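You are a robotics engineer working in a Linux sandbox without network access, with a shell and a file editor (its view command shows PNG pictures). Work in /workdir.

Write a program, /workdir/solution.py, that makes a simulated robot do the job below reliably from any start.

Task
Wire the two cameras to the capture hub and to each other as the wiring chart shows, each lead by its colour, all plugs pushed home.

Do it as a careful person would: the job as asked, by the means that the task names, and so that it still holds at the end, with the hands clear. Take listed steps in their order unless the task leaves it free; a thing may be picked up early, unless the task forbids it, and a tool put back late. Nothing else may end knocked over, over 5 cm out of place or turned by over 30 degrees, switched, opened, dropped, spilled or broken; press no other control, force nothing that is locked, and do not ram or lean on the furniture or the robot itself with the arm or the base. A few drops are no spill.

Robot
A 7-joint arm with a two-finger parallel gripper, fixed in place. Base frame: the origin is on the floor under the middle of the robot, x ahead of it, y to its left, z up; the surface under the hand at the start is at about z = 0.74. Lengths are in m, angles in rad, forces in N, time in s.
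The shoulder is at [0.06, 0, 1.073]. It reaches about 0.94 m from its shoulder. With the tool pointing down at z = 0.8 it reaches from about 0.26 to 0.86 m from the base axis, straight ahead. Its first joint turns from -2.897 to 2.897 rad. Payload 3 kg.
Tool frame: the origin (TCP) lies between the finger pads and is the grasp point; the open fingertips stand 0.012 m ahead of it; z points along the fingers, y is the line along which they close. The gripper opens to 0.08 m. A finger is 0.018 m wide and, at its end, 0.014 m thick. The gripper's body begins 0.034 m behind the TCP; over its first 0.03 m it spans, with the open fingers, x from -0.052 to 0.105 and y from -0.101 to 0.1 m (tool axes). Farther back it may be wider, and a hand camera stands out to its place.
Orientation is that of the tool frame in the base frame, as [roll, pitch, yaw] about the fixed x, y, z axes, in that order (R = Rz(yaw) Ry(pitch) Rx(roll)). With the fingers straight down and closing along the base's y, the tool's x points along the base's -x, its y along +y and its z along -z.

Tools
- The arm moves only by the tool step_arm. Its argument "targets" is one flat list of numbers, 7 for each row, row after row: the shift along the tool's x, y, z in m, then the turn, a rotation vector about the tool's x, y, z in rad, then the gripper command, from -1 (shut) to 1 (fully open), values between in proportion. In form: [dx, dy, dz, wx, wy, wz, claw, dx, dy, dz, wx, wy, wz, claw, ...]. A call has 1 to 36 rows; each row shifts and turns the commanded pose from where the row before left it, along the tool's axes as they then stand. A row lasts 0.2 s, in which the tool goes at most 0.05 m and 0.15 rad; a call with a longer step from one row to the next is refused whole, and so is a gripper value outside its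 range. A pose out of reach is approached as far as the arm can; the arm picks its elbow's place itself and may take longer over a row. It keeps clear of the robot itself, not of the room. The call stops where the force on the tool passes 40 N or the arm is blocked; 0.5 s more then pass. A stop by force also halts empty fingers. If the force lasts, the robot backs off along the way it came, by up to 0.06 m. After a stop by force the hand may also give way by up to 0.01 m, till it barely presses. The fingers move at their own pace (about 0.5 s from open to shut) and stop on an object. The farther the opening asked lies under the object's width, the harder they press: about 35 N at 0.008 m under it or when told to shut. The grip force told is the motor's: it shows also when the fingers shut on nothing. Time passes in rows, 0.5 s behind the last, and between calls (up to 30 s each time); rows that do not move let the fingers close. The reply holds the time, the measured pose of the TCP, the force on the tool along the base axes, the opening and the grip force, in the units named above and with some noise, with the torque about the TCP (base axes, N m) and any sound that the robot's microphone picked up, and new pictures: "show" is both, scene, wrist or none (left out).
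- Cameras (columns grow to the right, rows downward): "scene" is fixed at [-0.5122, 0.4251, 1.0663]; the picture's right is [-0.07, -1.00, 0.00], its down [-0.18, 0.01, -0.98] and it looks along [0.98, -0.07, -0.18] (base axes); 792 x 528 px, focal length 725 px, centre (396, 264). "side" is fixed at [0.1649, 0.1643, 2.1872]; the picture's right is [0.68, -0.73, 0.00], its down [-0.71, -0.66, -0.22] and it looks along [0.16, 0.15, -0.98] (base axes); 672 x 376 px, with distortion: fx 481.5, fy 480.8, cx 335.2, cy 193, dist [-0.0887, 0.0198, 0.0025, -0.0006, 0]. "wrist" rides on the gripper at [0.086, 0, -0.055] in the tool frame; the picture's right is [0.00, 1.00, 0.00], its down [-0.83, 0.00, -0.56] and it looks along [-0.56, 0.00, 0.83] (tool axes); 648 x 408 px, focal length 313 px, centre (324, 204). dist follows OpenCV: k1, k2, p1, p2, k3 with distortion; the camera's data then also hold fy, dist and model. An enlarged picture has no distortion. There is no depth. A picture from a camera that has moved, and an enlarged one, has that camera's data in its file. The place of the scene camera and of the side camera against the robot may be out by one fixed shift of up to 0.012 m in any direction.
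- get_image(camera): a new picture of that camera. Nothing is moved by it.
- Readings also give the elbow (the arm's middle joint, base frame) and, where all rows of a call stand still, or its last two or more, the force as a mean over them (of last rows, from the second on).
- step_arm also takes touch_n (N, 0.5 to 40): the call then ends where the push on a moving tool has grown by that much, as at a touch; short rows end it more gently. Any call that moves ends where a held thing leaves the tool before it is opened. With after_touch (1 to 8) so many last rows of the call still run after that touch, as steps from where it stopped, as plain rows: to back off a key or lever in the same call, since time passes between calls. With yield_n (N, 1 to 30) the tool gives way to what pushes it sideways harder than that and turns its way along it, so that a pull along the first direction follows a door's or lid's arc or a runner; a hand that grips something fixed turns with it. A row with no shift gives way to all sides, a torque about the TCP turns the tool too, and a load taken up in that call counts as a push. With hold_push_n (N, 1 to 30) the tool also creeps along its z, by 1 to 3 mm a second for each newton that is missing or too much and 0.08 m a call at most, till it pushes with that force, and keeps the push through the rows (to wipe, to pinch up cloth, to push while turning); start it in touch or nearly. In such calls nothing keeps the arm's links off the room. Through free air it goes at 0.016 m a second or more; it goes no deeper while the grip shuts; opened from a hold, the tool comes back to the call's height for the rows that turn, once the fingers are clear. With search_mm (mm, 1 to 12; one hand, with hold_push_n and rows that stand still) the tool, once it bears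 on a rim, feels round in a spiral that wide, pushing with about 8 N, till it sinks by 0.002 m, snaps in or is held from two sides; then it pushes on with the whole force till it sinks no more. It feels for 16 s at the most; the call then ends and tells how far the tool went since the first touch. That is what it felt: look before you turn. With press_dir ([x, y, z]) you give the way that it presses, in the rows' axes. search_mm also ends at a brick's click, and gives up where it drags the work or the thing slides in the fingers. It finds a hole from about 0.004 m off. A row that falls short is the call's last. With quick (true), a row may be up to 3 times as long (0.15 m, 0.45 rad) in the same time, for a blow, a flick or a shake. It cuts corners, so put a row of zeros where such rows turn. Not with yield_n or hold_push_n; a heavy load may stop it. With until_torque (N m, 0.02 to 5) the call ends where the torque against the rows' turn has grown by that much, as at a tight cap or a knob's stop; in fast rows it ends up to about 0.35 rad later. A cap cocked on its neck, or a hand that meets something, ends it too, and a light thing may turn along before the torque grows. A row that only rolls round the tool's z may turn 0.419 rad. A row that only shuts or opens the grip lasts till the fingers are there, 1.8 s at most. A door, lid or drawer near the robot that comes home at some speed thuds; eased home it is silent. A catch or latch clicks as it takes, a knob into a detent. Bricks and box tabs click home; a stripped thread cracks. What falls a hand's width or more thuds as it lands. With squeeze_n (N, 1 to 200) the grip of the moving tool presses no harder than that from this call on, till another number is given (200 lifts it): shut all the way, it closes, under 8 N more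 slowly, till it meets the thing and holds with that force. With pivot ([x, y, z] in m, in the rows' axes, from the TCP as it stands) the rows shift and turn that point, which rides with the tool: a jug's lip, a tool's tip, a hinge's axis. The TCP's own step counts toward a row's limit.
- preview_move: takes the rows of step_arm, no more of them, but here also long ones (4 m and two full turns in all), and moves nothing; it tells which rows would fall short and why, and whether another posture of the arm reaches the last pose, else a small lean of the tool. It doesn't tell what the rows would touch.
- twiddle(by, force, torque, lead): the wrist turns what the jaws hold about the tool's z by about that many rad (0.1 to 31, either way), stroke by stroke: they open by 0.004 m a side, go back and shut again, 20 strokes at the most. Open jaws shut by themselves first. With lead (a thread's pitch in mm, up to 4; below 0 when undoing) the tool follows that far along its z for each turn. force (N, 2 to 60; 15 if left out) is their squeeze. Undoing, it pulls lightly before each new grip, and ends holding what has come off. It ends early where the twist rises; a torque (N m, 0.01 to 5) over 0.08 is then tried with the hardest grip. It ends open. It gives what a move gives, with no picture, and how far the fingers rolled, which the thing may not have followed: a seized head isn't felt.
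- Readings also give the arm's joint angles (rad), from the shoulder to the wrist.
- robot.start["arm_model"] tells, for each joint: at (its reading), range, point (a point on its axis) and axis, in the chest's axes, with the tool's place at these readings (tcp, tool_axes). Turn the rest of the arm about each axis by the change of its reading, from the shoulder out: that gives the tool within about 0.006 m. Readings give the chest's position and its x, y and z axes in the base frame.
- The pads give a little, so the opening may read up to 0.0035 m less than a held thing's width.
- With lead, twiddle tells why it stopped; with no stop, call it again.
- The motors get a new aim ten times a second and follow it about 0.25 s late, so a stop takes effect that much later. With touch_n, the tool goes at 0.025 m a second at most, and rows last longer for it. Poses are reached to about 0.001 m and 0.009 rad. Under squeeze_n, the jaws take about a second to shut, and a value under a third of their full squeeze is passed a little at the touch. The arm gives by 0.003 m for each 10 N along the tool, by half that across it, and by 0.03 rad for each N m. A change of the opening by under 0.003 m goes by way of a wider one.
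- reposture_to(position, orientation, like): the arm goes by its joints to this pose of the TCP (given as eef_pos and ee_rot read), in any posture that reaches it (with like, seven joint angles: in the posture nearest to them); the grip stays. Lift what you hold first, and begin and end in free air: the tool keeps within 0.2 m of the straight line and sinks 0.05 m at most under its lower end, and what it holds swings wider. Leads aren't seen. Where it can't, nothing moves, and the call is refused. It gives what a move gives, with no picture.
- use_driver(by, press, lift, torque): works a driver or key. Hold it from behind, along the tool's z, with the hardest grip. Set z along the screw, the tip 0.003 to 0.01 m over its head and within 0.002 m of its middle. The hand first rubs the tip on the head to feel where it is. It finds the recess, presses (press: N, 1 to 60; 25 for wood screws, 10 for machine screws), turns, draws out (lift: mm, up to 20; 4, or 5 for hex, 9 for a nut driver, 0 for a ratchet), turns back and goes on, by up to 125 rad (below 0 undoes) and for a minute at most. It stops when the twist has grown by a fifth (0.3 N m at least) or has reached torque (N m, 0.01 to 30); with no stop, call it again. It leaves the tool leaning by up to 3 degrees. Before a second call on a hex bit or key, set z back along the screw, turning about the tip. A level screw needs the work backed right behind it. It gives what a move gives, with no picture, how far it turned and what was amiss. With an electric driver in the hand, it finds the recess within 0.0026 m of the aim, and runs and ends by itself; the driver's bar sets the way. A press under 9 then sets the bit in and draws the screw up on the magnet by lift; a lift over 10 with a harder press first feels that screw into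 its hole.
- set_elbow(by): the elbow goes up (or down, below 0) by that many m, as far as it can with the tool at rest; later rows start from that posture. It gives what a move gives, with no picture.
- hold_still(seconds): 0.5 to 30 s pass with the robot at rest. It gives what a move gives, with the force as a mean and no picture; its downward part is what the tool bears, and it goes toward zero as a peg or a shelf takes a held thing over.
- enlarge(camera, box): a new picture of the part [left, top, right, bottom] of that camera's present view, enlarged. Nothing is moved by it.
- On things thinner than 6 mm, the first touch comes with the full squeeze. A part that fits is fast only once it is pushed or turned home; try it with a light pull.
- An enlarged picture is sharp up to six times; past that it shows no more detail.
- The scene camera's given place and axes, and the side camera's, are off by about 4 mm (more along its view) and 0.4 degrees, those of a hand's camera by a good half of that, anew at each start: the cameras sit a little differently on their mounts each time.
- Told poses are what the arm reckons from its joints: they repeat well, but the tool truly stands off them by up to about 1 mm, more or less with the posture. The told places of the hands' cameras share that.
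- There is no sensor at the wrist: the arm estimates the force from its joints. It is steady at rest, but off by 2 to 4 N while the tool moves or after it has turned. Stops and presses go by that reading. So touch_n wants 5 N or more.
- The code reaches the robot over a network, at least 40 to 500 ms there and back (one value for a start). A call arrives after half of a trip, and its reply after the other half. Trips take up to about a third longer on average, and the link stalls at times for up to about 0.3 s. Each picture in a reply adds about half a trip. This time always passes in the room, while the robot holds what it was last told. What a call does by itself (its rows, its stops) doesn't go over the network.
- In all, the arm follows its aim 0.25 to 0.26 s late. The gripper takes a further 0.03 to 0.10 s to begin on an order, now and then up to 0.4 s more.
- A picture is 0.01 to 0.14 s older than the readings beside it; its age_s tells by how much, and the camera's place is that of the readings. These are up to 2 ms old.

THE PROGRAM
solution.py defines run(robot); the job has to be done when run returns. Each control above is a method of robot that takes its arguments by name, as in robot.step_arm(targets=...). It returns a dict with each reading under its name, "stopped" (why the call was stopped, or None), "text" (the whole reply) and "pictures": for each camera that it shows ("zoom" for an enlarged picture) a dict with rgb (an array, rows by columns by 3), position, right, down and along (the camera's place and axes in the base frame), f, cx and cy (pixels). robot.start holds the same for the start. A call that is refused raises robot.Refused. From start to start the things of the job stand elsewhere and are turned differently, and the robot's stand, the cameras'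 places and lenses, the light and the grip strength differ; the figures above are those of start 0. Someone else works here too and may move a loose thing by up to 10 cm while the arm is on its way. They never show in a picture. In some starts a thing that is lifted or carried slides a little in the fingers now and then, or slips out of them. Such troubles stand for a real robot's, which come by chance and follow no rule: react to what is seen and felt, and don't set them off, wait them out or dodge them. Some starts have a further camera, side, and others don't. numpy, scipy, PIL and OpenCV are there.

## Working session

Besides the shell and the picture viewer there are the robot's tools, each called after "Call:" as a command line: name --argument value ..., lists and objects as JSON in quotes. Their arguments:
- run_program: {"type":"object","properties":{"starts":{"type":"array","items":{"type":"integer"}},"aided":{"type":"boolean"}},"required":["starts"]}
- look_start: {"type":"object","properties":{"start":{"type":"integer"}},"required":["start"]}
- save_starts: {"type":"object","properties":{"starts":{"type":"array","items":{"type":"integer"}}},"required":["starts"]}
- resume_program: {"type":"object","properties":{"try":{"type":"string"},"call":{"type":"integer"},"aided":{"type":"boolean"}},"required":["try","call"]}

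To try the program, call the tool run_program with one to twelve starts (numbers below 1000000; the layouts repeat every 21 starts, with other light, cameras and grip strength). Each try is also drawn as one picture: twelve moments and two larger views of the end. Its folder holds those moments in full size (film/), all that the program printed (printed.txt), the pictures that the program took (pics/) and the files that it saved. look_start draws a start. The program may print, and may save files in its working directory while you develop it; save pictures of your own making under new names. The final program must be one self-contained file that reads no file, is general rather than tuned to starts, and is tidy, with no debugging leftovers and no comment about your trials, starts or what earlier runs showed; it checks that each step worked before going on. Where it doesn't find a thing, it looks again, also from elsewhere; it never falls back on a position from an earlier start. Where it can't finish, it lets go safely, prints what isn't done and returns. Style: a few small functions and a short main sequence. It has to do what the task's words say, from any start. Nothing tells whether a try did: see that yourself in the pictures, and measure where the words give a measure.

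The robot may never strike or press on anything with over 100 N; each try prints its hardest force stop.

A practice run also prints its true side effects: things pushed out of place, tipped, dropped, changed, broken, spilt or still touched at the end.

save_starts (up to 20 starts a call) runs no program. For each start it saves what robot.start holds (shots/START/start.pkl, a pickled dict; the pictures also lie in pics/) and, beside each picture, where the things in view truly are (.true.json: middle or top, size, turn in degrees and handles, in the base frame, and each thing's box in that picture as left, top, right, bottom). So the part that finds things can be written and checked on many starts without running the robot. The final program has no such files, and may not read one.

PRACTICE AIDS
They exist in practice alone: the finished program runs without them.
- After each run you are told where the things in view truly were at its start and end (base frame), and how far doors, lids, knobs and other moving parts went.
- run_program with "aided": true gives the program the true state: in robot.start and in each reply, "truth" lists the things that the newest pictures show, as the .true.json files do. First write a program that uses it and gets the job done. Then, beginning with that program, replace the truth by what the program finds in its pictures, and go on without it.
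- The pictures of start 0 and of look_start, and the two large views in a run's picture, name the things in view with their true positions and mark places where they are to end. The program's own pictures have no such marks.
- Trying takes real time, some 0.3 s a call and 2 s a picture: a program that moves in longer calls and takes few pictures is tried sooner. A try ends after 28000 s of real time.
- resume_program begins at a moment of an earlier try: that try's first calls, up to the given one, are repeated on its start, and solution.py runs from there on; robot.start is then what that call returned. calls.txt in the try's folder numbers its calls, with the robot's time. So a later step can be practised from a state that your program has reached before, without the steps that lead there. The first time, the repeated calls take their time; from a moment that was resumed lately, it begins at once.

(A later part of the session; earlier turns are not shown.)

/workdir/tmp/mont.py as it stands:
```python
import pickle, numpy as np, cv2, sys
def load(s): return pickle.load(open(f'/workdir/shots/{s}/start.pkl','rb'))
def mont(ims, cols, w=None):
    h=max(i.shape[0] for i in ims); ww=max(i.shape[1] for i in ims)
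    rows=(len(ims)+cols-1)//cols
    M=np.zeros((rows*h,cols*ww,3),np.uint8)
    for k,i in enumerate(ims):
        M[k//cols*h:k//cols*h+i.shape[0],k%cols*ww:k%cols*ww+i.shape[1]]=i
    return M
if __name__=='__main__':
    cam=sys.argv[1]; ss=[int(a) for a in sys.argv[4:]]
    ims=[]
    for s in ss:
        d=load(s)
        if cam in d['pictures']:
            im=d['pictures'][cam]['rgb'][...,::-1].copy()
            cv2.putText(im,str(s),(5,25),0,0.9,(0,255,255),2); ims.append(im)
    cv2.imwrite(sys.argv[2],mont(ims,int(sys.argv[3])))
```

```bash
cd /workdir; cat src/f_plan.py src/g_work.py src/dev.py
```

```text
# ---------------------------------------------------------------- choosing what to do

Grasp = namedtuple("Grasp", "cost hand opening spot")
Job = namedtuple("Job", "colour plug socket shift_only")


def under_loop(sockets, spot):
    """Whether a spot lies where a lead will hang between these sockets."""
    return spot[0] > -0.175 and sockets[-1].y - 35 * MM < spot[1] < sockets[0].y + 35 * MM


def under_seated_loop(arm, wiring, spot):
    return any(under_loop(sockets, spot) for sockets in wiring.values() if arm.seated.issuperset(sockets))


def cable_needed(a, b):
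    """About how much cable it takes to join the tails of two plugs."""
    chord = np.subtract(*(place(p, [-BODY_LENGTH / 2 - RELIEF_LENGTH, 0, 0]) for p in (b, a)))
    bends = np.abs(wrap(np.array([a[3] + np.pi, b[3]]) - np.arctan2(chord[1], chord[0])))
    return np.linalg.norm(chord) + 25 * MM * (bends - np.sin(bends)).sum()


def tilted_over(spot, tilt, tip_z):
    """The hand, tilted forward, with the middle of its fingertips over spot and their lowest edge at tip_z."""
    return compose(pose(spot[0], spot[1], tip_z + FINGER_WIDTH / 2 * np.sin(tilt), spot[3], -tilt), pose(z=FINGERTIP))


def body_grasps(arm, plug, socket):
    """The ways to take a plug by its body that also serve to push it into the socket."""
    opening, unrolled = socket.kind.width + 10 * MM, pose(*plug[:5])
    grasps = []
    for tilt, back in product(np.arange(0, 25, 6) * DEG, (3 * MM, 7 * MM)):
        spot = compose(unrolled, pose(3 * MM * np.sin(tilt) - back))
        hand = tilted_over(spot, tilt, max(spot[2] - 5 * MM, 1.3 * MM))
        pushing = compose(home(socket), compose(invert(unrolled), hand))
        stretch = max(arm.stretch(hand), arm.stretch(pushing), 0)
        if stretch < 1 and -30 * DEG < pushing[4] < 12 * DEG and arm.fits(hand, opening):
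            grasps.append(Grasp(tilt / (12 * DEG) + 2 * stretch + back / (8 * MM), hand, opening, spot))
    return grasps


def cable_grasps(arm, wiring, path):
    """The ways to pinch a cable: best near its plug, square to it, and not inside a hanging loop."""
    grasps = []
    for (k, spot), yaw, tilt in product(list(enumerate(path))[2::2], np.arange(-105, 106, 15) * DEG, (0, 12 * DEG, 24 * DEG)):
        twist = abs(wrap(yaw - spot[3], np.pi))
        hand, opening = tilted_over(pose(*spot[:3], yaw), tilt, 1.3 * MM), 15 * MM + 22 * MM * np.tan(twist)
        if spot[2] < 12 * MM and twist < 58 * DEG and arm.fits(hand, opening):
            cost = k / 8 + (twist / (35 * DEG)) ** 2 + tilt / (24 * DEG) + 3 * under_seated_loop(arm, wiring, spot)
            grasps.append(Grasp(cost, hand, opening, spot))
    return grasps


def freest(grasps, views, colour):
    """The best of the grasps whose fingers have room, or None."""
    rated = [(crowding(views, colour, g.hand, g.opening), g) for g in sorted(grasps, key=lambda g: g.cost)[:80]]
    return min((pair for pair in rated if pair[0] < 3), key=lambda pair: 2 * pair[0] + pair[1].cost, default=[None])[-1]


def clutter(maps, colour, plug):
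    """How much of the leads lies where a plug at this pose would be taken; 1 for one cable across."""
    cells = (place(plug, block([-0.028, -0.028, 0], [0.028, 0.028, 0], BENCH_STEP)) - BENCH_GRID[0, 0]) / BENCH_STEP
    return sum(ndimage.map_coordinates(image, cells.T[:2], order=0).sum() * (0.4 if c == colour else 1)
               for c, image in maps.items()) / 56


def resting_place(arm, wiring, maps, job, plug, grasp):
    """Where the hand, holding the cable, should lay the plug: clear of all loops and easy to take."""
    anchors = [home(socket) for socket in wiring[job.colour] if socket in arm.seated]
    places = []
    for x, y, yaw in product(np.arange(-0.21, -0.1, 0.02), np.arange(-0.38, 0.37, 0.02), np.arange(-80, 81, 20) * DEG):
        target = pose(x, y, BODY_HEIGHT / 2, yaw)
        if (distance(target, plug) > 30 * MM and not under_loop(SOCKETS, target)
                and all(cable_needed(anchor, target) < job.socket.kind.cable - 50 * MM for anchor in anchors)):
            effort = distance(target, plug) / 0.06 + (abs(yaw - plug[3]) + abs(yaw) / 2) / (90 * DEG)
            places.append((effort + 2.5 * clutter(maps, job.colour, target), target))
    flip = np.pi * round((grasp.hand[3] - grasp.spot[3]) / np.pi)
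    held_at = compose(invert(level(plug)), level(grasp.spot))
    for _, target in sorted(places, key=lambda entry: entry[0]):
        spot = compose(target, held_at)
        spot[3] = grasp.hand[3] + wrap(spot[3] + flip - grasp.hand[3])
        hand = tilted_over(spot, -grasp.hand[4], 3 * MM)
        if arm.fits(hand, 30 * MM) and body_grasps(arm, target, job.socket):
            return hand
    raise Trouble(f"there is no place to lay the {job.colour} plug")


def jobs_for(colour, sockets, plugs):
    """The lead's loose plugs, each with its socket; the one that pulls the cable straightest goes first."""
    if len(plugs) < 2:
        return [Job(colour, p, min(sockets, key=lambda s: distance(home(s), p)), False) for p in plugs]
    jobs = [Job(colour, plug, socket, False) for plug, socket in zip(plugs, sockets)]
    return jobs[::-1] if distance(home(sockets[1]), plugs[0]) > distance(home(sockets[0]), plugs[1]) else jobs


def next_job(arm, wiring, maps, tally):
    """Goes on with a lead that is begun, else with the one that has the fewest plugs in its way; the widest comes last.

    Before a lead is begun, other plugs are shifted from under its loop, and its own second plug away from the devices.
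    """
    empty = {colour: [s for s in sockets if s not in arm.seated] for colour, sockets in wiring.items()}
    jobs = {c: jobs_for(c, sockets, find_plugs(maps, c, sockets[0].kind, len(sockets))) for c, sockets in empty.items() if sockets}
    if not any(jobs.values()):
        raise Trouble("no loose plug is to be seen")

    def in_the_way(colour):
        others = [job for c in jobs if c != colour for job in jobs[c] if under_loop(wiring[colour], job.plug)]
        own = [job for job in jobs[colour][1:] if job.plug[0] > -60 * MM]
        return [job for job in others + own if len(empty[colour]) == 2 and tally["shifts", job.colour] + tally["setbacks", job.colour] < 5]

    def drawback(colour):
        left, right = wiring[colour]
        unseen = len(empty[colour]) - len(jobs[colour])
        return (len(in_the_way(colour)) + 8 * (left.y - right.y > 0.25) + 2 * tally["setbacks", colour] + 3 * unseen
                - 12 * (len(empty[colour]) == 1))

    colour = min((c for c in jobs if jobs[c]), key=drawback)
    return next((job._replace(shift_only=True) for job in in_the_way(colour)), jobs[colour][0])


# ---------------------------------------------------------------- handling the leads

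def check_hold(arm, width, what):
    if not width - 3 * MM < arm.opening < width + 1.5 * MM:
        raise Trouble(f"the fingers do not hold the {what}")


def close_on(arm, hand, opening, what):
    arm.aim_jaws(opening)
    arm.travel(hand + pose(z=28 * MM))
    if arm.feel(hand) > 5 * MM:
        raise Trouble(f"something keeps the fingers off the {what}")
    arm.jaws(0)


def let_go(arm):
    """Opens the fingers just enough to free what they hold, and lifts them away."""
    if arm.claw == -1:
        arm.jaws(max(arm.opening + 5 * MM, 14 * MM))
    arm.move(raised(arm.hand, max(arm.hand[2], TRAVEL_Z)))


def shift_plug(arm, wiring, maps, views, job, plug):
    """Draws a plug out by its cable and lays it where the hand has room."""
    grasp = freest(cable_grasps(arm, wiring, trace_cable(views, job.colour, plug)), views, job.colour)
    if grasp is None:
        raise Trouble(f"the {job.colour} cable cannot be reached")
    target = resting_place(arm, wiring, maps, job, plug, grasp)
    close_on(arm, grasp.hand, grasp.opening, f"{job.colour} cable")
    check_hold(arm, 4 * MM, f"{job.colour} cable")
    # Low, the plug slides out from under what covers it; but low fingers would catch in a hanging loop.
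    lifted = arm.hand + pose(z=6 * MM)
    drawn = lifted + pose(*axes(grasp.spot) @ [-50 * MM, 0, 0])
    for path in ([lifted, drawn, drawn + pose(z=10 * MM), raised(target, 30 * MM)],
                 [raised(lifted, 30 * MM), raised(target, 30 * MM)],
                 [raised(lifted, 85 * MM), raised(target, 85 * MM), raised(target, 30 * MM)]):
        way = np.vstack([np.linspace(a, b, 6) for a, b in zip(path, path[1:])])
        if all(arm.fits(hand, 4 * MM) and not under_seated_loop(arm, wiring, hand) for hand in way):
            break
    arm.move(*path, pace=0.5)
    arm.feel(target)
    let_go(arm)


def measure_grip(arm, job, grip):
    """Holds the plug over the bare bench in front of its socket; tells its pose in the hand."""
    starts = [pose(x * MM, 0, z * MM, 0, pitch) for pitch, x, z in product((0, 0.25, -0.25), (0, -6, 6), (0, -4))]
    for x, y in ((-0.14, 0), (-0.16, 0.02)):
        arm.move(pose(x, job.socket.y + y, CARRY_Z - grip[2]))
        check_hold(arm, job.socket.kind.width, f"{job.colour} plug")
        view = arm.look(BETWEEN_FINGERS)
        plug, quality = best_fit(plug_shape(job.socket.kind), [view], job.colour, compose(view.hand, grip),
                                 pose(6 * MM, 0.7 * MM, 4 * MM, 2 * DEG, 12 * DEG, 1 * DEG), 3 * MM, starts, 0.75)
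        if quality > 0.4:
            return compose(invert(view.hand), plug) * [1, 1, 1, 1, 1, 0]
    raise Trouble(f"the {job.colour} plug is not to be made out in the hand")


def press(arm, search_mm):
    """Feels the held plug into the socket before it and presses till it sinks no more."""
    arm.step(np.zeros((2, 6)), hold_push_n=25, search_mm=search_mm, press_dir=(TOOL_AXES @ axes(arm.hand)[0]).tolist())


def push_home(arm, socket, grip):
    """Sets the held plug before its socket and presses it in; tells whether it snapped home."""
    goal = compose(home(socket), invert(grip))
    if arm.stretch(goal) > 1.2 or not -32 * DEG < goal[4] < 14 * DEG:
        raise Trouble("the plug sits askew in the fingers")
    before = goal - pose(socket.kind.tip + 10 * MM)
    above = before + pose(-10 * MM, 0, CARRY_Z - SOCKET_Z)
    arm.move(above, before)
    snaps = arm.heard.count("snap")
    arm.feel(goal - pose(socket.kind.tip + 1.5 * MM))
    press(arm, 5)
    if arm.heard.count("snap") > snaps and arm.hand[0] > goal[0] - 3 * MM:
        return True
    arm.move(before, above, pace=0.4)
    return False


def plug_in(arm, job, plug, grasp):
    close_on(arm, grasp.hand, grasp.opening, f"{job.colour} plug")
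    check_hold(arm, job.socket.kind.width, f"{job.colour} plug")
    grip = compose(invert(arm.hand), pose(*plug[:5])) * [1, 0, 1, 0, 1, 0]
    lifted = raised(arm.hand, CARRY_Z - grip[2])
    arm.move(lifted, lifted - pose(max(lifted[0] + 60 * MM, 0)), pace=0.7)
    for _ in range(3):
        grip = measure_grip(arm, job, grip)
        if push_home(arm, job.socket, grip):
            arm.seated.add(job.socket)
            return let_go(arm)
    raise Trouble(f"the {job.colour} plug does not go into {job.socket.device}")


def press_again(arm, socket, plug):
    """Takes a plug that sits loose in its socket by the strain relief, straightens it and presses it home."""
    for tilt in np.arange(0, 25, 6) * DEG:
        behind = pose(-BODY_LENGTH / 2 - 2.5 * MM - FINGER_WIDTH / 2 * np.cos(tilt))
        straight = tilted_over(compose(home(socket), behind) + pose(plug[0] - home(socket)[0]), tilt, SOCKET_Z - 6 * MM)
        if arm.stretch(straight + pose(10 * MM)) < 0.5:
            break
    neck = compose(plug, behind)
    close_on(arm, straight + pose(0, neck[1] - socket.y, neck[2] - SOCKET_Z), 17 * MM, "loose plug")
    arm.feel(straight)
    press(arm, 2)
    let_go(arm)


def back_off(arm):
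    """Lays down whatever the hand still holds, clear of the loops, and lifts the hand away."""
    try:
        if arm.claw == -1 and arm.opening > 9 * MM and arm.hand[2] > 30 * MM:
            spot = pose(min(arm.hand[0], -0.185), *arm.hand[1:4])
            arm.move(spot, raised(spot, 40 * MM), pace=0.5)
            arm.feel(raised(spot, FINGERTIP + 3 * MM))
        let_go(arm)
    except Trouble as trouble:
        print(f"While backing off, {trouble}.")
        arm.jaws(arm.opening + 8 * MM)


def loose_seats(arm, wiring, tolerance):
    """Looks at the seated plugs; strikes off those that are gone, and tells the poses of those that sit loose."""
    views, loose = socket_views(arm, 45 * MM), {}
    starts = [pose(x * MM, 0, 0, yaw) for x, yaw in product((0, -4, -8), (0, 0.15, -0.15))]
    arm.heard = ""
    for colour, sockets in wiring.items():
        for socket in arm.seated.intersection(sockets):
            shape = [part - [BODY_LENGTH / 2, 0, 0] for part in plug_shape(socket.kind)]
            view = min(views, key=lambda v: abs(v.eye[1] - socket.y))
            front, quality = best_fit(shape, [view], colour, pose(0, socket.y, SOCKET_Z),
                                      pose(8 * MM, 1 * MM, 0.15 * MM, 8 * DEG, 3 * DEG, 2 * DEG), 3 * MM, starts, 0.75)
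            if quality < 0.4:
                arm.seated.remove(socket)
            elif 9 * MM * abs(front[3]) - front[0] > tolerance:
                loose[socket] = compose(front, pose(-BODY_LENGTH / 2))
    return loose


def secure_seats(arm, wiring):
    """Presses home again whatever has worked loose; tells the sockets whose plugs stay loose."""
    for tolerance in (0.8 * MM, 1.3 * MM, 1.3 * MM):
        loose = loose_seats(arm, wiring, tolerance)
        if not loose:
            return []
        for socket, plug in loose.items():
            press_again(arm, socket, plug)
    return list(loose_seats(arm, wiring, 1.8 * MM))


def do_job(arm, wiring, maps, job, tally):
    """Plugs in the job's plug if it can be taken where it lies, else shifts it."""
    kind = job.socket.kind
    views = close_views(arm, job.plug)
    plug = measure_plug(views, job.colour, kind, job.plug)
    awkward = (job.shift_only or tally["setbacks", job.colour] > 1 + 2 * tally["shifts", job.colour]
               or kind is DATA and abs(plug[5]) > 30 * DEG or is_covered(views, job.colour, kind, plug))
    grasp = None if awkward else freest(body_grasps(arm, plug, job.socket), views, job.colour)
    if grasp:
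        plug_in(arm, job, plug, grasp)
    else:
        tally["shifts", job.colour] += 1
        shift_plug(arm, wiring, maps, views, job, plug)


def connect_leads(arm, wiring):
    """Works on one plug after the other, looking over the bench anew before each."""
    tally = Counter()
    while tally["jobs"] < 70 and tally["setbacks"] < 20:
        colour, tally["jobs"] = None, tally["jobs"] + 1
        try:
            if len(arm.seated) == len(SOCKETS) or "pop" in arm.heard:
                still_loose = secure_seats(arm, wiring)
                if len(arm.seated) == len(SOCKETS):
                    return arm.seated.difference_update(still_loose)
            maps = survey(arm, back=tally["setbacks", None] % 3 * 0.03)
            job = next_job(arm, wiring, maps, tally)
            colour = job.colour
            do_job(arm, wiring, maps, job, tally)
        except Trouble as trouble:
            print(f"Trying again: {trouble}.")
            tally.update(["setbacks", ("setbacks", colour)])
            back_off(arm)


def run(robot):
    arm = Arm(robot)
    try:
        find_rig(arm)
        calibrate_camera(arm)
        locate_sockets(arm)
        connect_leads(arm, read_chart(arm))
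    except (Trouble, robot.Refused) as trouble:
        print(f"Giving up: {trouble}.")
    back_off(arm)
    missing = [f"a {s.kind.name} socket of {s.device}" for s in SOCKETS if s not in arm.seated]
    print("Not wired: " + ", ".join(missing) + "." if missing else "All ten plugs are home.")


# ================================================================ DEV HOOKS (not part of the final program)
import pickle as _pk, time as _time, builtins as _bi, traceback as _tb
_log=open('log.txt','w'); _meta=open('views.pkl','wb'); _S={'n':0,'arm':None,'truth':{}, 'stat':Counter()}
def _f(p): return 'None' if p is None else '['+' '.join('%.1f'%v for v in np.r_[p[:3]/MM,p[3:]/DEG])+']'
def _L(*a):
    arm=_S['arm']; _bi.print('%6.1f c%d v%d'%(arm.reply['t'] if arm else 0,_S.get('calls',0),_S['n']),*a,file=_log,flush=True)
def print(*a): _L('PRINT',*a); _S['p']=_S.get('p',0)+1; (_S['p']<6 or not a[0].startswith('Try')) and _bi.print(*[str(x)[:90] for x in a])
def _truth(reply):
    T=reply.get('truth')
    if T is None: return
    T=T['things'] if isinstance(T,dict) else T
    _S['truth']=[t for t in T if 'plug' in t['name']]
def _true(colour,kind,near):
    arm=_S['arm']; out=[]
    for t in _S['truth'] or []:
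        if t['name'].startswith(colour):
            p=pose(*local(arm.frame,t['centre']),wrap(np.radians(t.get('yaw',0)+90)-arm.frame[3]))
            if abs(wrap(p[3]-near[3]))>np.pi/2: p[3]=wrap(p[3]+np.pi)
            p=compose(p,pose(-(kind.tip-10*MM)/2)); out.append((distance(p,near),p,t.get('tilt')))
    if not out: return ''
    _,p,tilt=min(out,key=lambda o:o[0]); return 'ERR %s tilt %s'%(_f((near-p)[:4]),tilt)
_vi=View.__init__
def _vinit(self,picture,arm):
    _vi(self,picture,arm); self.n=_S['n']; _S['n']+=1
    _pk.dump(dict(pic={k:v for k,v in picture.items() if k!='rgb'},hand=arm.hand,opening=arm.opening,seated=[SOCKETS.index(s) for s in arm.seated],frame=arm.frame,mount_error=arm.mount_error,white=arm.white,truth=_S['truth']),_meta); _meta.flush()
View.__init__=_vinit
class _Robot:
    def __init__(s,r): s.r=r; s.start=r.start; s.Refused=r.Refused
    def __getattr__(s,k):
        def call(**kw):
            _S['calls']=_S.get('calls',0)+1
            rep=getattr(s.r,k)(**kw); _truth(rep)
            ex=[l for l in rep['text'].split('\n') if l.startswith(('heard','stopped','the tool went')) ]
            if k=='step_arm' and (ex or rep['stopped']):
                arm=_S['arm']; arm.reply=rep
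                _L('   step',_f(arm.hand),'w %.1f'%(rep['width']*1e3),'F',np.round(np.array(rep['wrist_force'])@axes(arm.frame),1),[e[:110] for e in ex] or rep['stopped'])
            return rep
        return call
def _hook(name,fmt):
    f=globals()[name]
    def g(*a,**k):
        t=_time.process_time()
        try: r=f(*a,**k)
        except Trouble as e:
            _L(name,'TROUBLE',e); raise
        s=fmt(r,*a,**k)
        if s is not None: _L(name,s,'(%.1fs)'%(_time.process_time()-t))
        return r
    globals()[name]=g
_ai=Arm.__init__
def _ainit(self,robot): _ai(self,robot); _S['arm']=self
Arm.__init__=_ainit
_hook('match_rig',lambda r,*a:'%s %.2f'%(_f(r[0]),r[1]))
_hook('best_fit',lambda r,parts,views,colour,guess,slack,*a:(_S.update(q=r[1]),'seat %s y%.0f %s q %.2f'%(colour,guess[1]/MM,_f(r[0]-guess),r[1]) if abs(slack[2]-0.15*MM)<1e-9 else None)[1])
_hook('calibrate_camera',lambda r,arm:'%s q %.2f white %s'%(np.round(arm.mount_error/MM,1),_S['q'],np.round(arm.white,2)))
_hook('locate_sockets',lambda r,arm:'%s q %.2f'%(_f(arm.frame),_S['q']))
_hook('chart_marks',lambda r,v:' '.join(r))
_hook('find_plugs',lambda r,maps,c,kind,n:'%s %d: '%(c,n)+' '.join(_f(p[[0,1,2,3]]) for p in r))
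_hook('next_job',lambda r,*a:'>>> %s %s -> %d %s'%(r.colour,_f(r.plug),SOCKETS.index(r.socket),'SHIFT' if r.shift_only else ''))
_hook('measure_plug',lambda r,v,c,kind,rough:'%s q %.2f %s'%(_f(r),_S['q'],_true(c,kind,r)))
_hook('is_covered',lambda r,*a:'COVERED' if r else None)
_hook('trace_cable',lambda r,*a:'%d %s'%(len(r),_f(r[-1]) if r else ''))
_hook('freest',lambda r,gs,views,c:'of %d: %s'%(len(gs),'none '+' '.join('%.1f'%crowding(views,c,g.hand,g.opening) for g in gs[:10]) if r is None else '%s open %.0f cost %.1f crowd %.1f'%(_f(r.hand),r.opening/MM,r.cost,crowding(views,c,r.hand,r.opening))))
_hook('resting_place',lambda r,*a:(_S['stat'].update(['shift']),_f(r))[1])
_hook('close_on',lambda r,arm,hand,*a:'off %s w %.1f'%(_f(arm.hand-hand),arm.opening/MM))
_hook('press_again',lambda r,arm,s,p:(_S['stat'].update(['again']),str(SOCKETS.index(s)))[1])
_hook('measure_grip',lambda r,arm,job,grip:'%s was %s q %.2f %s'%(_f(r),_f(grip),_S['q'],_true(job.colour,job.socket.kind,compose(arm.hand,r))))
_hook('push_home',lambda r,arm,s,grip:(_S['stat'].update(['push_'+str(r)]),'%s off %s'%(r,_f(arm.hand-compose(home(s),invert(grip)))))[1])
_hook('loose_seats',lambda r,arm,w,t:'%s loose %s'%(sorted(SOCKETS.index(s) for s in arm.seated),sorted(SOCKETS.index(s) for s in r)))
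_run=run
def run(robot):
    try: _run(_Robot(robot))
    except Exception:
        _L(_tb.format_exc()); _bi.print(_tb.format_exc()[-900:])
    _bi.print(dict(_S['stat']))
```

```bash
cd /workdir; cat tmp/off.py tmp/t4.py tmp/v.py; cat tmp/lg.sh tmp/seat.py; ls runs | tail -30
```

```text
import sys,glob,pickle,json,os; sys.path.insert(0,'/workdir/tmp')
from mont import mont
src=''.join(open(f).read() for f in sorted(glob.glob('/workdir/src/[a-z]_*.py')))
exec(compile(src,'sol','exec'))
np.set_printoptions(suppress=True,precision=2,linewidth=200)
def fmt(p): return '['+' '.join('%.1f'%v for v in np.r_[p[:3]/MM,p[3:]/DEG])+']'
def bgr(v): return np.clip(v.rgb[...,::-1],0,255).astype(np.uint8).copy()
def dots(v,pts,im=None,col=(0,255,255),r=6):
    im=bgr(v) if im is None else im
    for u in v.project(pts)[0]: cv2.circle(im,tuple(np.round(u*8).astype(int)),r,col,-1,cv2.LINE_AA,3)
    return im
def overlay(v,parts,at,im=None,col=(0,255,255)):
    return dots(v,place(at,silhouette(v,parts,at)[0]),im,col)
CC=dict(zip(COLOURS,[(0,0,255),(0,255,0),(255,80,0),(0,255,255),(255,0,255)]))
def labels(v):
    im=np.repeat(v.grey[...,None]*0.5,3,2)
    for c,col in CC.items():
        t=by_colour(v.tints)[c]; a=np.nan_to_num(t)[...,None]; im=im*(1-a)+a*np.array(col)
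        if c=='black': im[np.isnan(t)]=im[np.isnan(t)]*0.7+[40,30,0]
    return np.clip(im,0,255).astype(np.uint8)
def mapim(maps):
    im=np.zeros(BENCH_GRID.shape[:2]+(3,))+40
    for c,col in CC.items():
        a=maps[c][...,None]; im=im*(1-a)+a*np.array(col)
    return np.clip(im,0,255).astype(np.uint8)[::-1,::-1].copy()
class FakeArm(Arm):
    hand=None; opening=None
    def __init__(s,m):
        s.hand,s.opening,s.frame,s.mount_error,s.white=m['hand'],m['opening'],m['frame'],m['mount_error'],m['white']
        s.seated={SOCKETS[i] for i in m['seated']}; s.queue=[]
    def aim_jaws(s,o): pass
    def within_reach(s,h): return h
    def look_from(s,*a): return s.queue.pop(0)
class Run:
    def __init__(s,name):
        g=sorted(glob.glob('/workdir/runs/*'+name)); s.dir=g[-1]; s.meta=[]
        with open(s.dir+'/views.pkl','rb') as f:
            while True:
                try: s.meta.append(pickle.load(f))
                except EOFError: break
        s.files=sorted([f for f in glob.glob(s.dir+'/pics/*.png') if not os.path.basename(f).startswith('000_')],key=lambda f:int(os.path.basename(f).split('_')[0]))
        s.files=s.files[len(s.files)-len(s.meta):]
    def arm(s,k): return FakeArm(s.meta[k])
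    def view(s,k):
        m=s.meta[k]; return View(dict(m['pic'],rgb=cv2.imread(s.files[k])[...,::-1]),s.arm(k))
    def maps(s,k):
        a=s.arm(k); a.queue=[s.view(k+i) for i in range(5)]; return survey(a)
def save(ims,cols,name='a',scale=1):
    M=mont(ims,cols)
    if scale!=1: M=cv2.resize(M,None,fx=scale,fy=scale,interpolation=cv2.INTER_AREA)
    cv2.imwrite(f'/workdir/tmp/{name}.png',M)

def heightim(b):
    im=np.zeros(BENCH_GRID.shape[:2]+(3,))+20
    for c,col in CC.items():
        h=b.height[c]; im[h>0]=np.array(col)*(0.3+0.7*h[h>0,None]/0.045)
    return np.clip(im,0,255).astype(np.uint8)[::-1,::-1].copy()
def true_plugs(R,k):
    m=R.meta[k]; return [(t['name'].split()[0],local(m['frame'],t['centre'])) for t in m['truth'] or []]
exec(open('/workdir/tmp/off.py').read())
import time
KIND=dict(red=POWER,black=POWER,blue=DATA,green=DATA,yellow=SYNC); ims=[]
def scored(flat,kind,n):
    yaws=np.arange(-180,180,12)*DEG; sc=np.array([cv2.filter2D(flat,-1,plug_kernel(kind,y)) for y in yaws]); out=[]
    for _ in range(n):
        t,r,c=np.unravel_index(sc.argmax(),sc.shape); p=pose(*BENCH_GRID[r,c],yaws[t]); out.append((sc.max(),p))
        sc[:,(np.abs(local(p,BENCH_GRID)[...,:2])<[34*MM,12*MM]).all(2)]=0
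    return out
for s in range(21,33):
    R=Run('011_start%d'%s); n=len(R.meta); t=time.time(); b=R.maps(n-6); t=time.time()-t
    print(s,'%.1fs'%t,' '.join(c[:3]+' '+'/'.join('%d'%(100*q) for q,p in scored(b.flat[c],KIND[c],3)) for c in COLOURS),{k:v for k,v in b.lying_on.items() if v})
    if s in(21,22,28,29,32): ims+=[mapim(b.flat),heightim(b)]
save(ims,2,scale=1.2)
# v.py RUN cols scale idx...   (idx with suffix l = labels); pictures turned upright
exec(open('/workdir/tmp/off.py').read())
R=Run(sys.argv[1]); ims=[]
for a in sys.argv[4:]:
    if ':' in a: r,a=a.split(':'); R=Run(r)
    k=int(a.rstrip('lmh'))
    if a.endswith('m'): im=cv2.resize(mapim(R.maps(k).flat),None,fx=1.2,fy=1.2)
    elif a.endswith('h'): im=cv2.resize(heightim(R.maps(k)),None,fx=1.2,fy=1.2)
    else:
        v=R.view(k); im=(labels(v) if a.endswith('l') else bgr(v))[::-1,::-1].copy()
    cv2.putText(im,a,(5,22),0,0.7,(255,255,0),2); ims.append(im)
save(ims,int(sys.argv[2]),scale=float(sys.argv[3]))
#!/bin/bash
# lg.sh RUN [regex]
d=$(ls -d /workdir/runs/*$1 | tail -1)
sed 's/the tool went since the first touch/went/; s/stopped in row 2: it sank and bears again[^]]*/SANK/; s/ ([0-9.]*s)$//; s/\.0\b//g; s/(the readings are from.*//; s/ 6 \([-0-9]*\) 0 0\]/ \1]/' $d/log.txt | grep -E "${2:-.}" | cut -c1-200
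exec(open('/workdir/tmp/off.py').read())
COL='red blue yellow red blue green black black green yellow'.split()
for name in sys.argv[1:]:
    R=Run(name); last={}; print('==',name); fr=R.meta[-1]['frame']
    for k,m in enumerate(R.meta):
        for t in m['truth'] or []:
            c=local(fr,t['centre'])
            for i,s in enumerate(SOCKETS):
                d=c-[-15*MM+(s.kind.tip-10*MM)/2,s.y,50*MM]
                if t['name'].startswith(COL[i]) and np.abs(d).max()<12*MM:
                    v=np.r_[d/MM,wrap(np.radians(t['yaw']+90)-fr[3],np.pi)/DEG,t['tilt']-90]
                    if i not in last or np.abs(v-last[i]).max()>0.9:
                        print('  v%d'%k,i,COL[i],np.round(v,1),'' if i in last else 'NEW'); last[i]=v
004_start0
005_start0
006_start0
007_start1
007_start2
007_start3
007_start4
007_start5
007_start7
008_start0
009_start1
009_start2
009_start4
009_start5
010_start0
010_start3
010_start5
010_start8
011_start21
011_start22
011_start23
011_start24
011_start25
011_start26
011_start27
011_start28
011_start29
011_start30
011_start31
011_start32
```

```bash
cd /workdir; cat tmp/lay.py; ls runs/010_start3 runs/010_start3/film | head -40
```

```text
exec(open('/workdir/tmp/off.py').read())
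rigs=pickle.load(open('/workdir/tmp/rigs.pkl','rb'))
ims=[]; S=0.42
def px(p): return (int((440-p[1]*1e3)*S*8),int((130-p[0]*1e3)*S*8))
for s in range(21):
    fr=pose(*rigs[s][0][:2],BENCH_Z,rigs[s][1]); im=np.full((int(410*S),int(1000*S),3),150,np.uint8)
    th={}
    for f in glob.glob(f'/workdir/shots/{s}/pics/*.true.json'):
        for t in json.load(open(f))['things']: th[(t['name'],tuple(t['centre']))]=t
    for b in DEVICES: cv2.rectangle(im,px(b[0]),px(b[1]),(90,90,90),-1,8,3)
    cv2.line(im,px([-.27,.44]),px([-.27,-.56]),(255,255,255),1,8,3)
    for (n,_),t in sorted(th.items(),key=lambda e:e[1].get('top_z',1)):
        c=n.split()[0]
        if c not in CC: continue
        col=CC[c] if c!='black' else (0,0,0)
        if 'lead' in n:
            C=local(fr,t['corners'])
            from scipy.interpolate import CubicSpline
            P=[local(fr,q['centre']) for (m,_),q in th.items() if m==c+' plug']
            pts=list(C)
            if len(P)==2:
                P.sort(key=lambda p:-p[1]); C=sorted(C,key=lambda p:p[0])
                back=sorted(C[:2],key=lambda p:-p[1]) ; 
                mid=local(fr,t['centre']); d=(P[0]+P[1])/2-mid; d/=np.linalg.norm(d); n_=np.array([-d[1],d[0],0])
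                C=sorted(C,key=lambda p:p@d); back=sorted(C[:2],key=lambda p:-p@n_); front=sorted(C[2:],key=lambda p:-p@n_)
                pts=np.array([P[0],front[0],back[0],back[1],front[1],P[1]])
                cv2.polylines(im,[np.array([px(p) for p in pts])],False,col,1,cv2.LINE_AA,3)
        else:
            p=pose(*local(fr,t['centre']),np.radians(t['yaw']+90)-fr[3])
            cv2.line(im,px(place(p,[-.02,0,0])),px(place(p,[.02,0,0])),col,5,cv2.LINE_AA,3)
    cv2.putText(im,str(s),(5,18),0,0.6,(255,255,255),2); ims.append(cv2.copyMakeBorder(im,1,1,1,1,0))
save(ims,3)
runs/010_start3:
calls.txt
film
film.png
log.txt
pics
printed.txt
solution.py
views.pkl

runs/010_start3/film:
00_0s.png
01_39s.png
02_68s.png
03_107s.png
04_154s.png
05_214s.png
06_271s.png
07_373s.png
08_513s.png
09_668s.png
10_741s.png
11_842s.png
```

```bash
cd /workdir; cp src/e_leads.py tmp/e_bak.py; python tmp/lay.py && cp tmp/a.png tmp/lay.png; python tmp/t4.py
```

```text
21 5.3s red 98/97/56 gre 93/91/37 blu 99/99/42 yel 99/97/63 bla 95/86/65 {'red': ['blue'], 'blue': ['yellow', 'black'], 'black': ['green']}
22 3.1s red 97/95/60 gre 98/98/40 blu 99/98/40 yel 99/98/56 bla 95/92/53 {'green': ['black']}
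23 4.2s red 95/92/62 gre 92/92/37 blu 97/94/38 yel 98/98/57 bla 95/95/58 {'blue': ['yellow', 'black'], 'yellow': ['green']}
24 4.4s red 99/97/56 gre 97/93/42 blu 94/94/50 yel 98/98/62 bla 97/95/55 {}
25 5.9s red 95/94/59 gre 92/92/44 blu 98/97/41 yel 98/97/59 bla 97/94/52 {'blue': ['red']}
26 3.7s red 99/99/56 gre 96/93/42 blu 95/95/39 yel 97/97/58 bla 98/96/56 {'blue': ['red'], 'black': ['green']}
27 5.0s red 99/98/60 gre 95/94/39 blu 93/90/36 yel 98/96/59 bla 97/97/48 {'green': ['yellow'], 'yellow': ['blue', 'black'], 'black': ['green']}
28 6.0s red 98/97/58 gre 97/82/37 blu 95/93/40 yel 98/98/63 bla 96/95/52 {'yellow': ['blue'], 'black': ['green']}
29 3.1s red 97/96/59 gre 97/97/38 blu 99/99/40 yel 99/98/65 bla 93/93/55 {'red': ['black'], 'green': ['yellow']}
30 3.9s red 97/96/54 gre 96/95/37 blu 98/96/40 yel 98/95/59 bla 95/87/63 {'red': ['blue'], 'blue': ['yellow']}
31 2.4s red 97/96/54 gre 98/96/39 blu 98/97/40 yel 98/98/66 bla 92/89/68 {'yellow': ['green', 'blue', 'black']}
32 2.6s red 93/90/61 gre 88/86/38 blu 95/93/41 yel 99/98/62 bla 94/93/53 {'yellow': ['blue'], 'black': ['green']}
```

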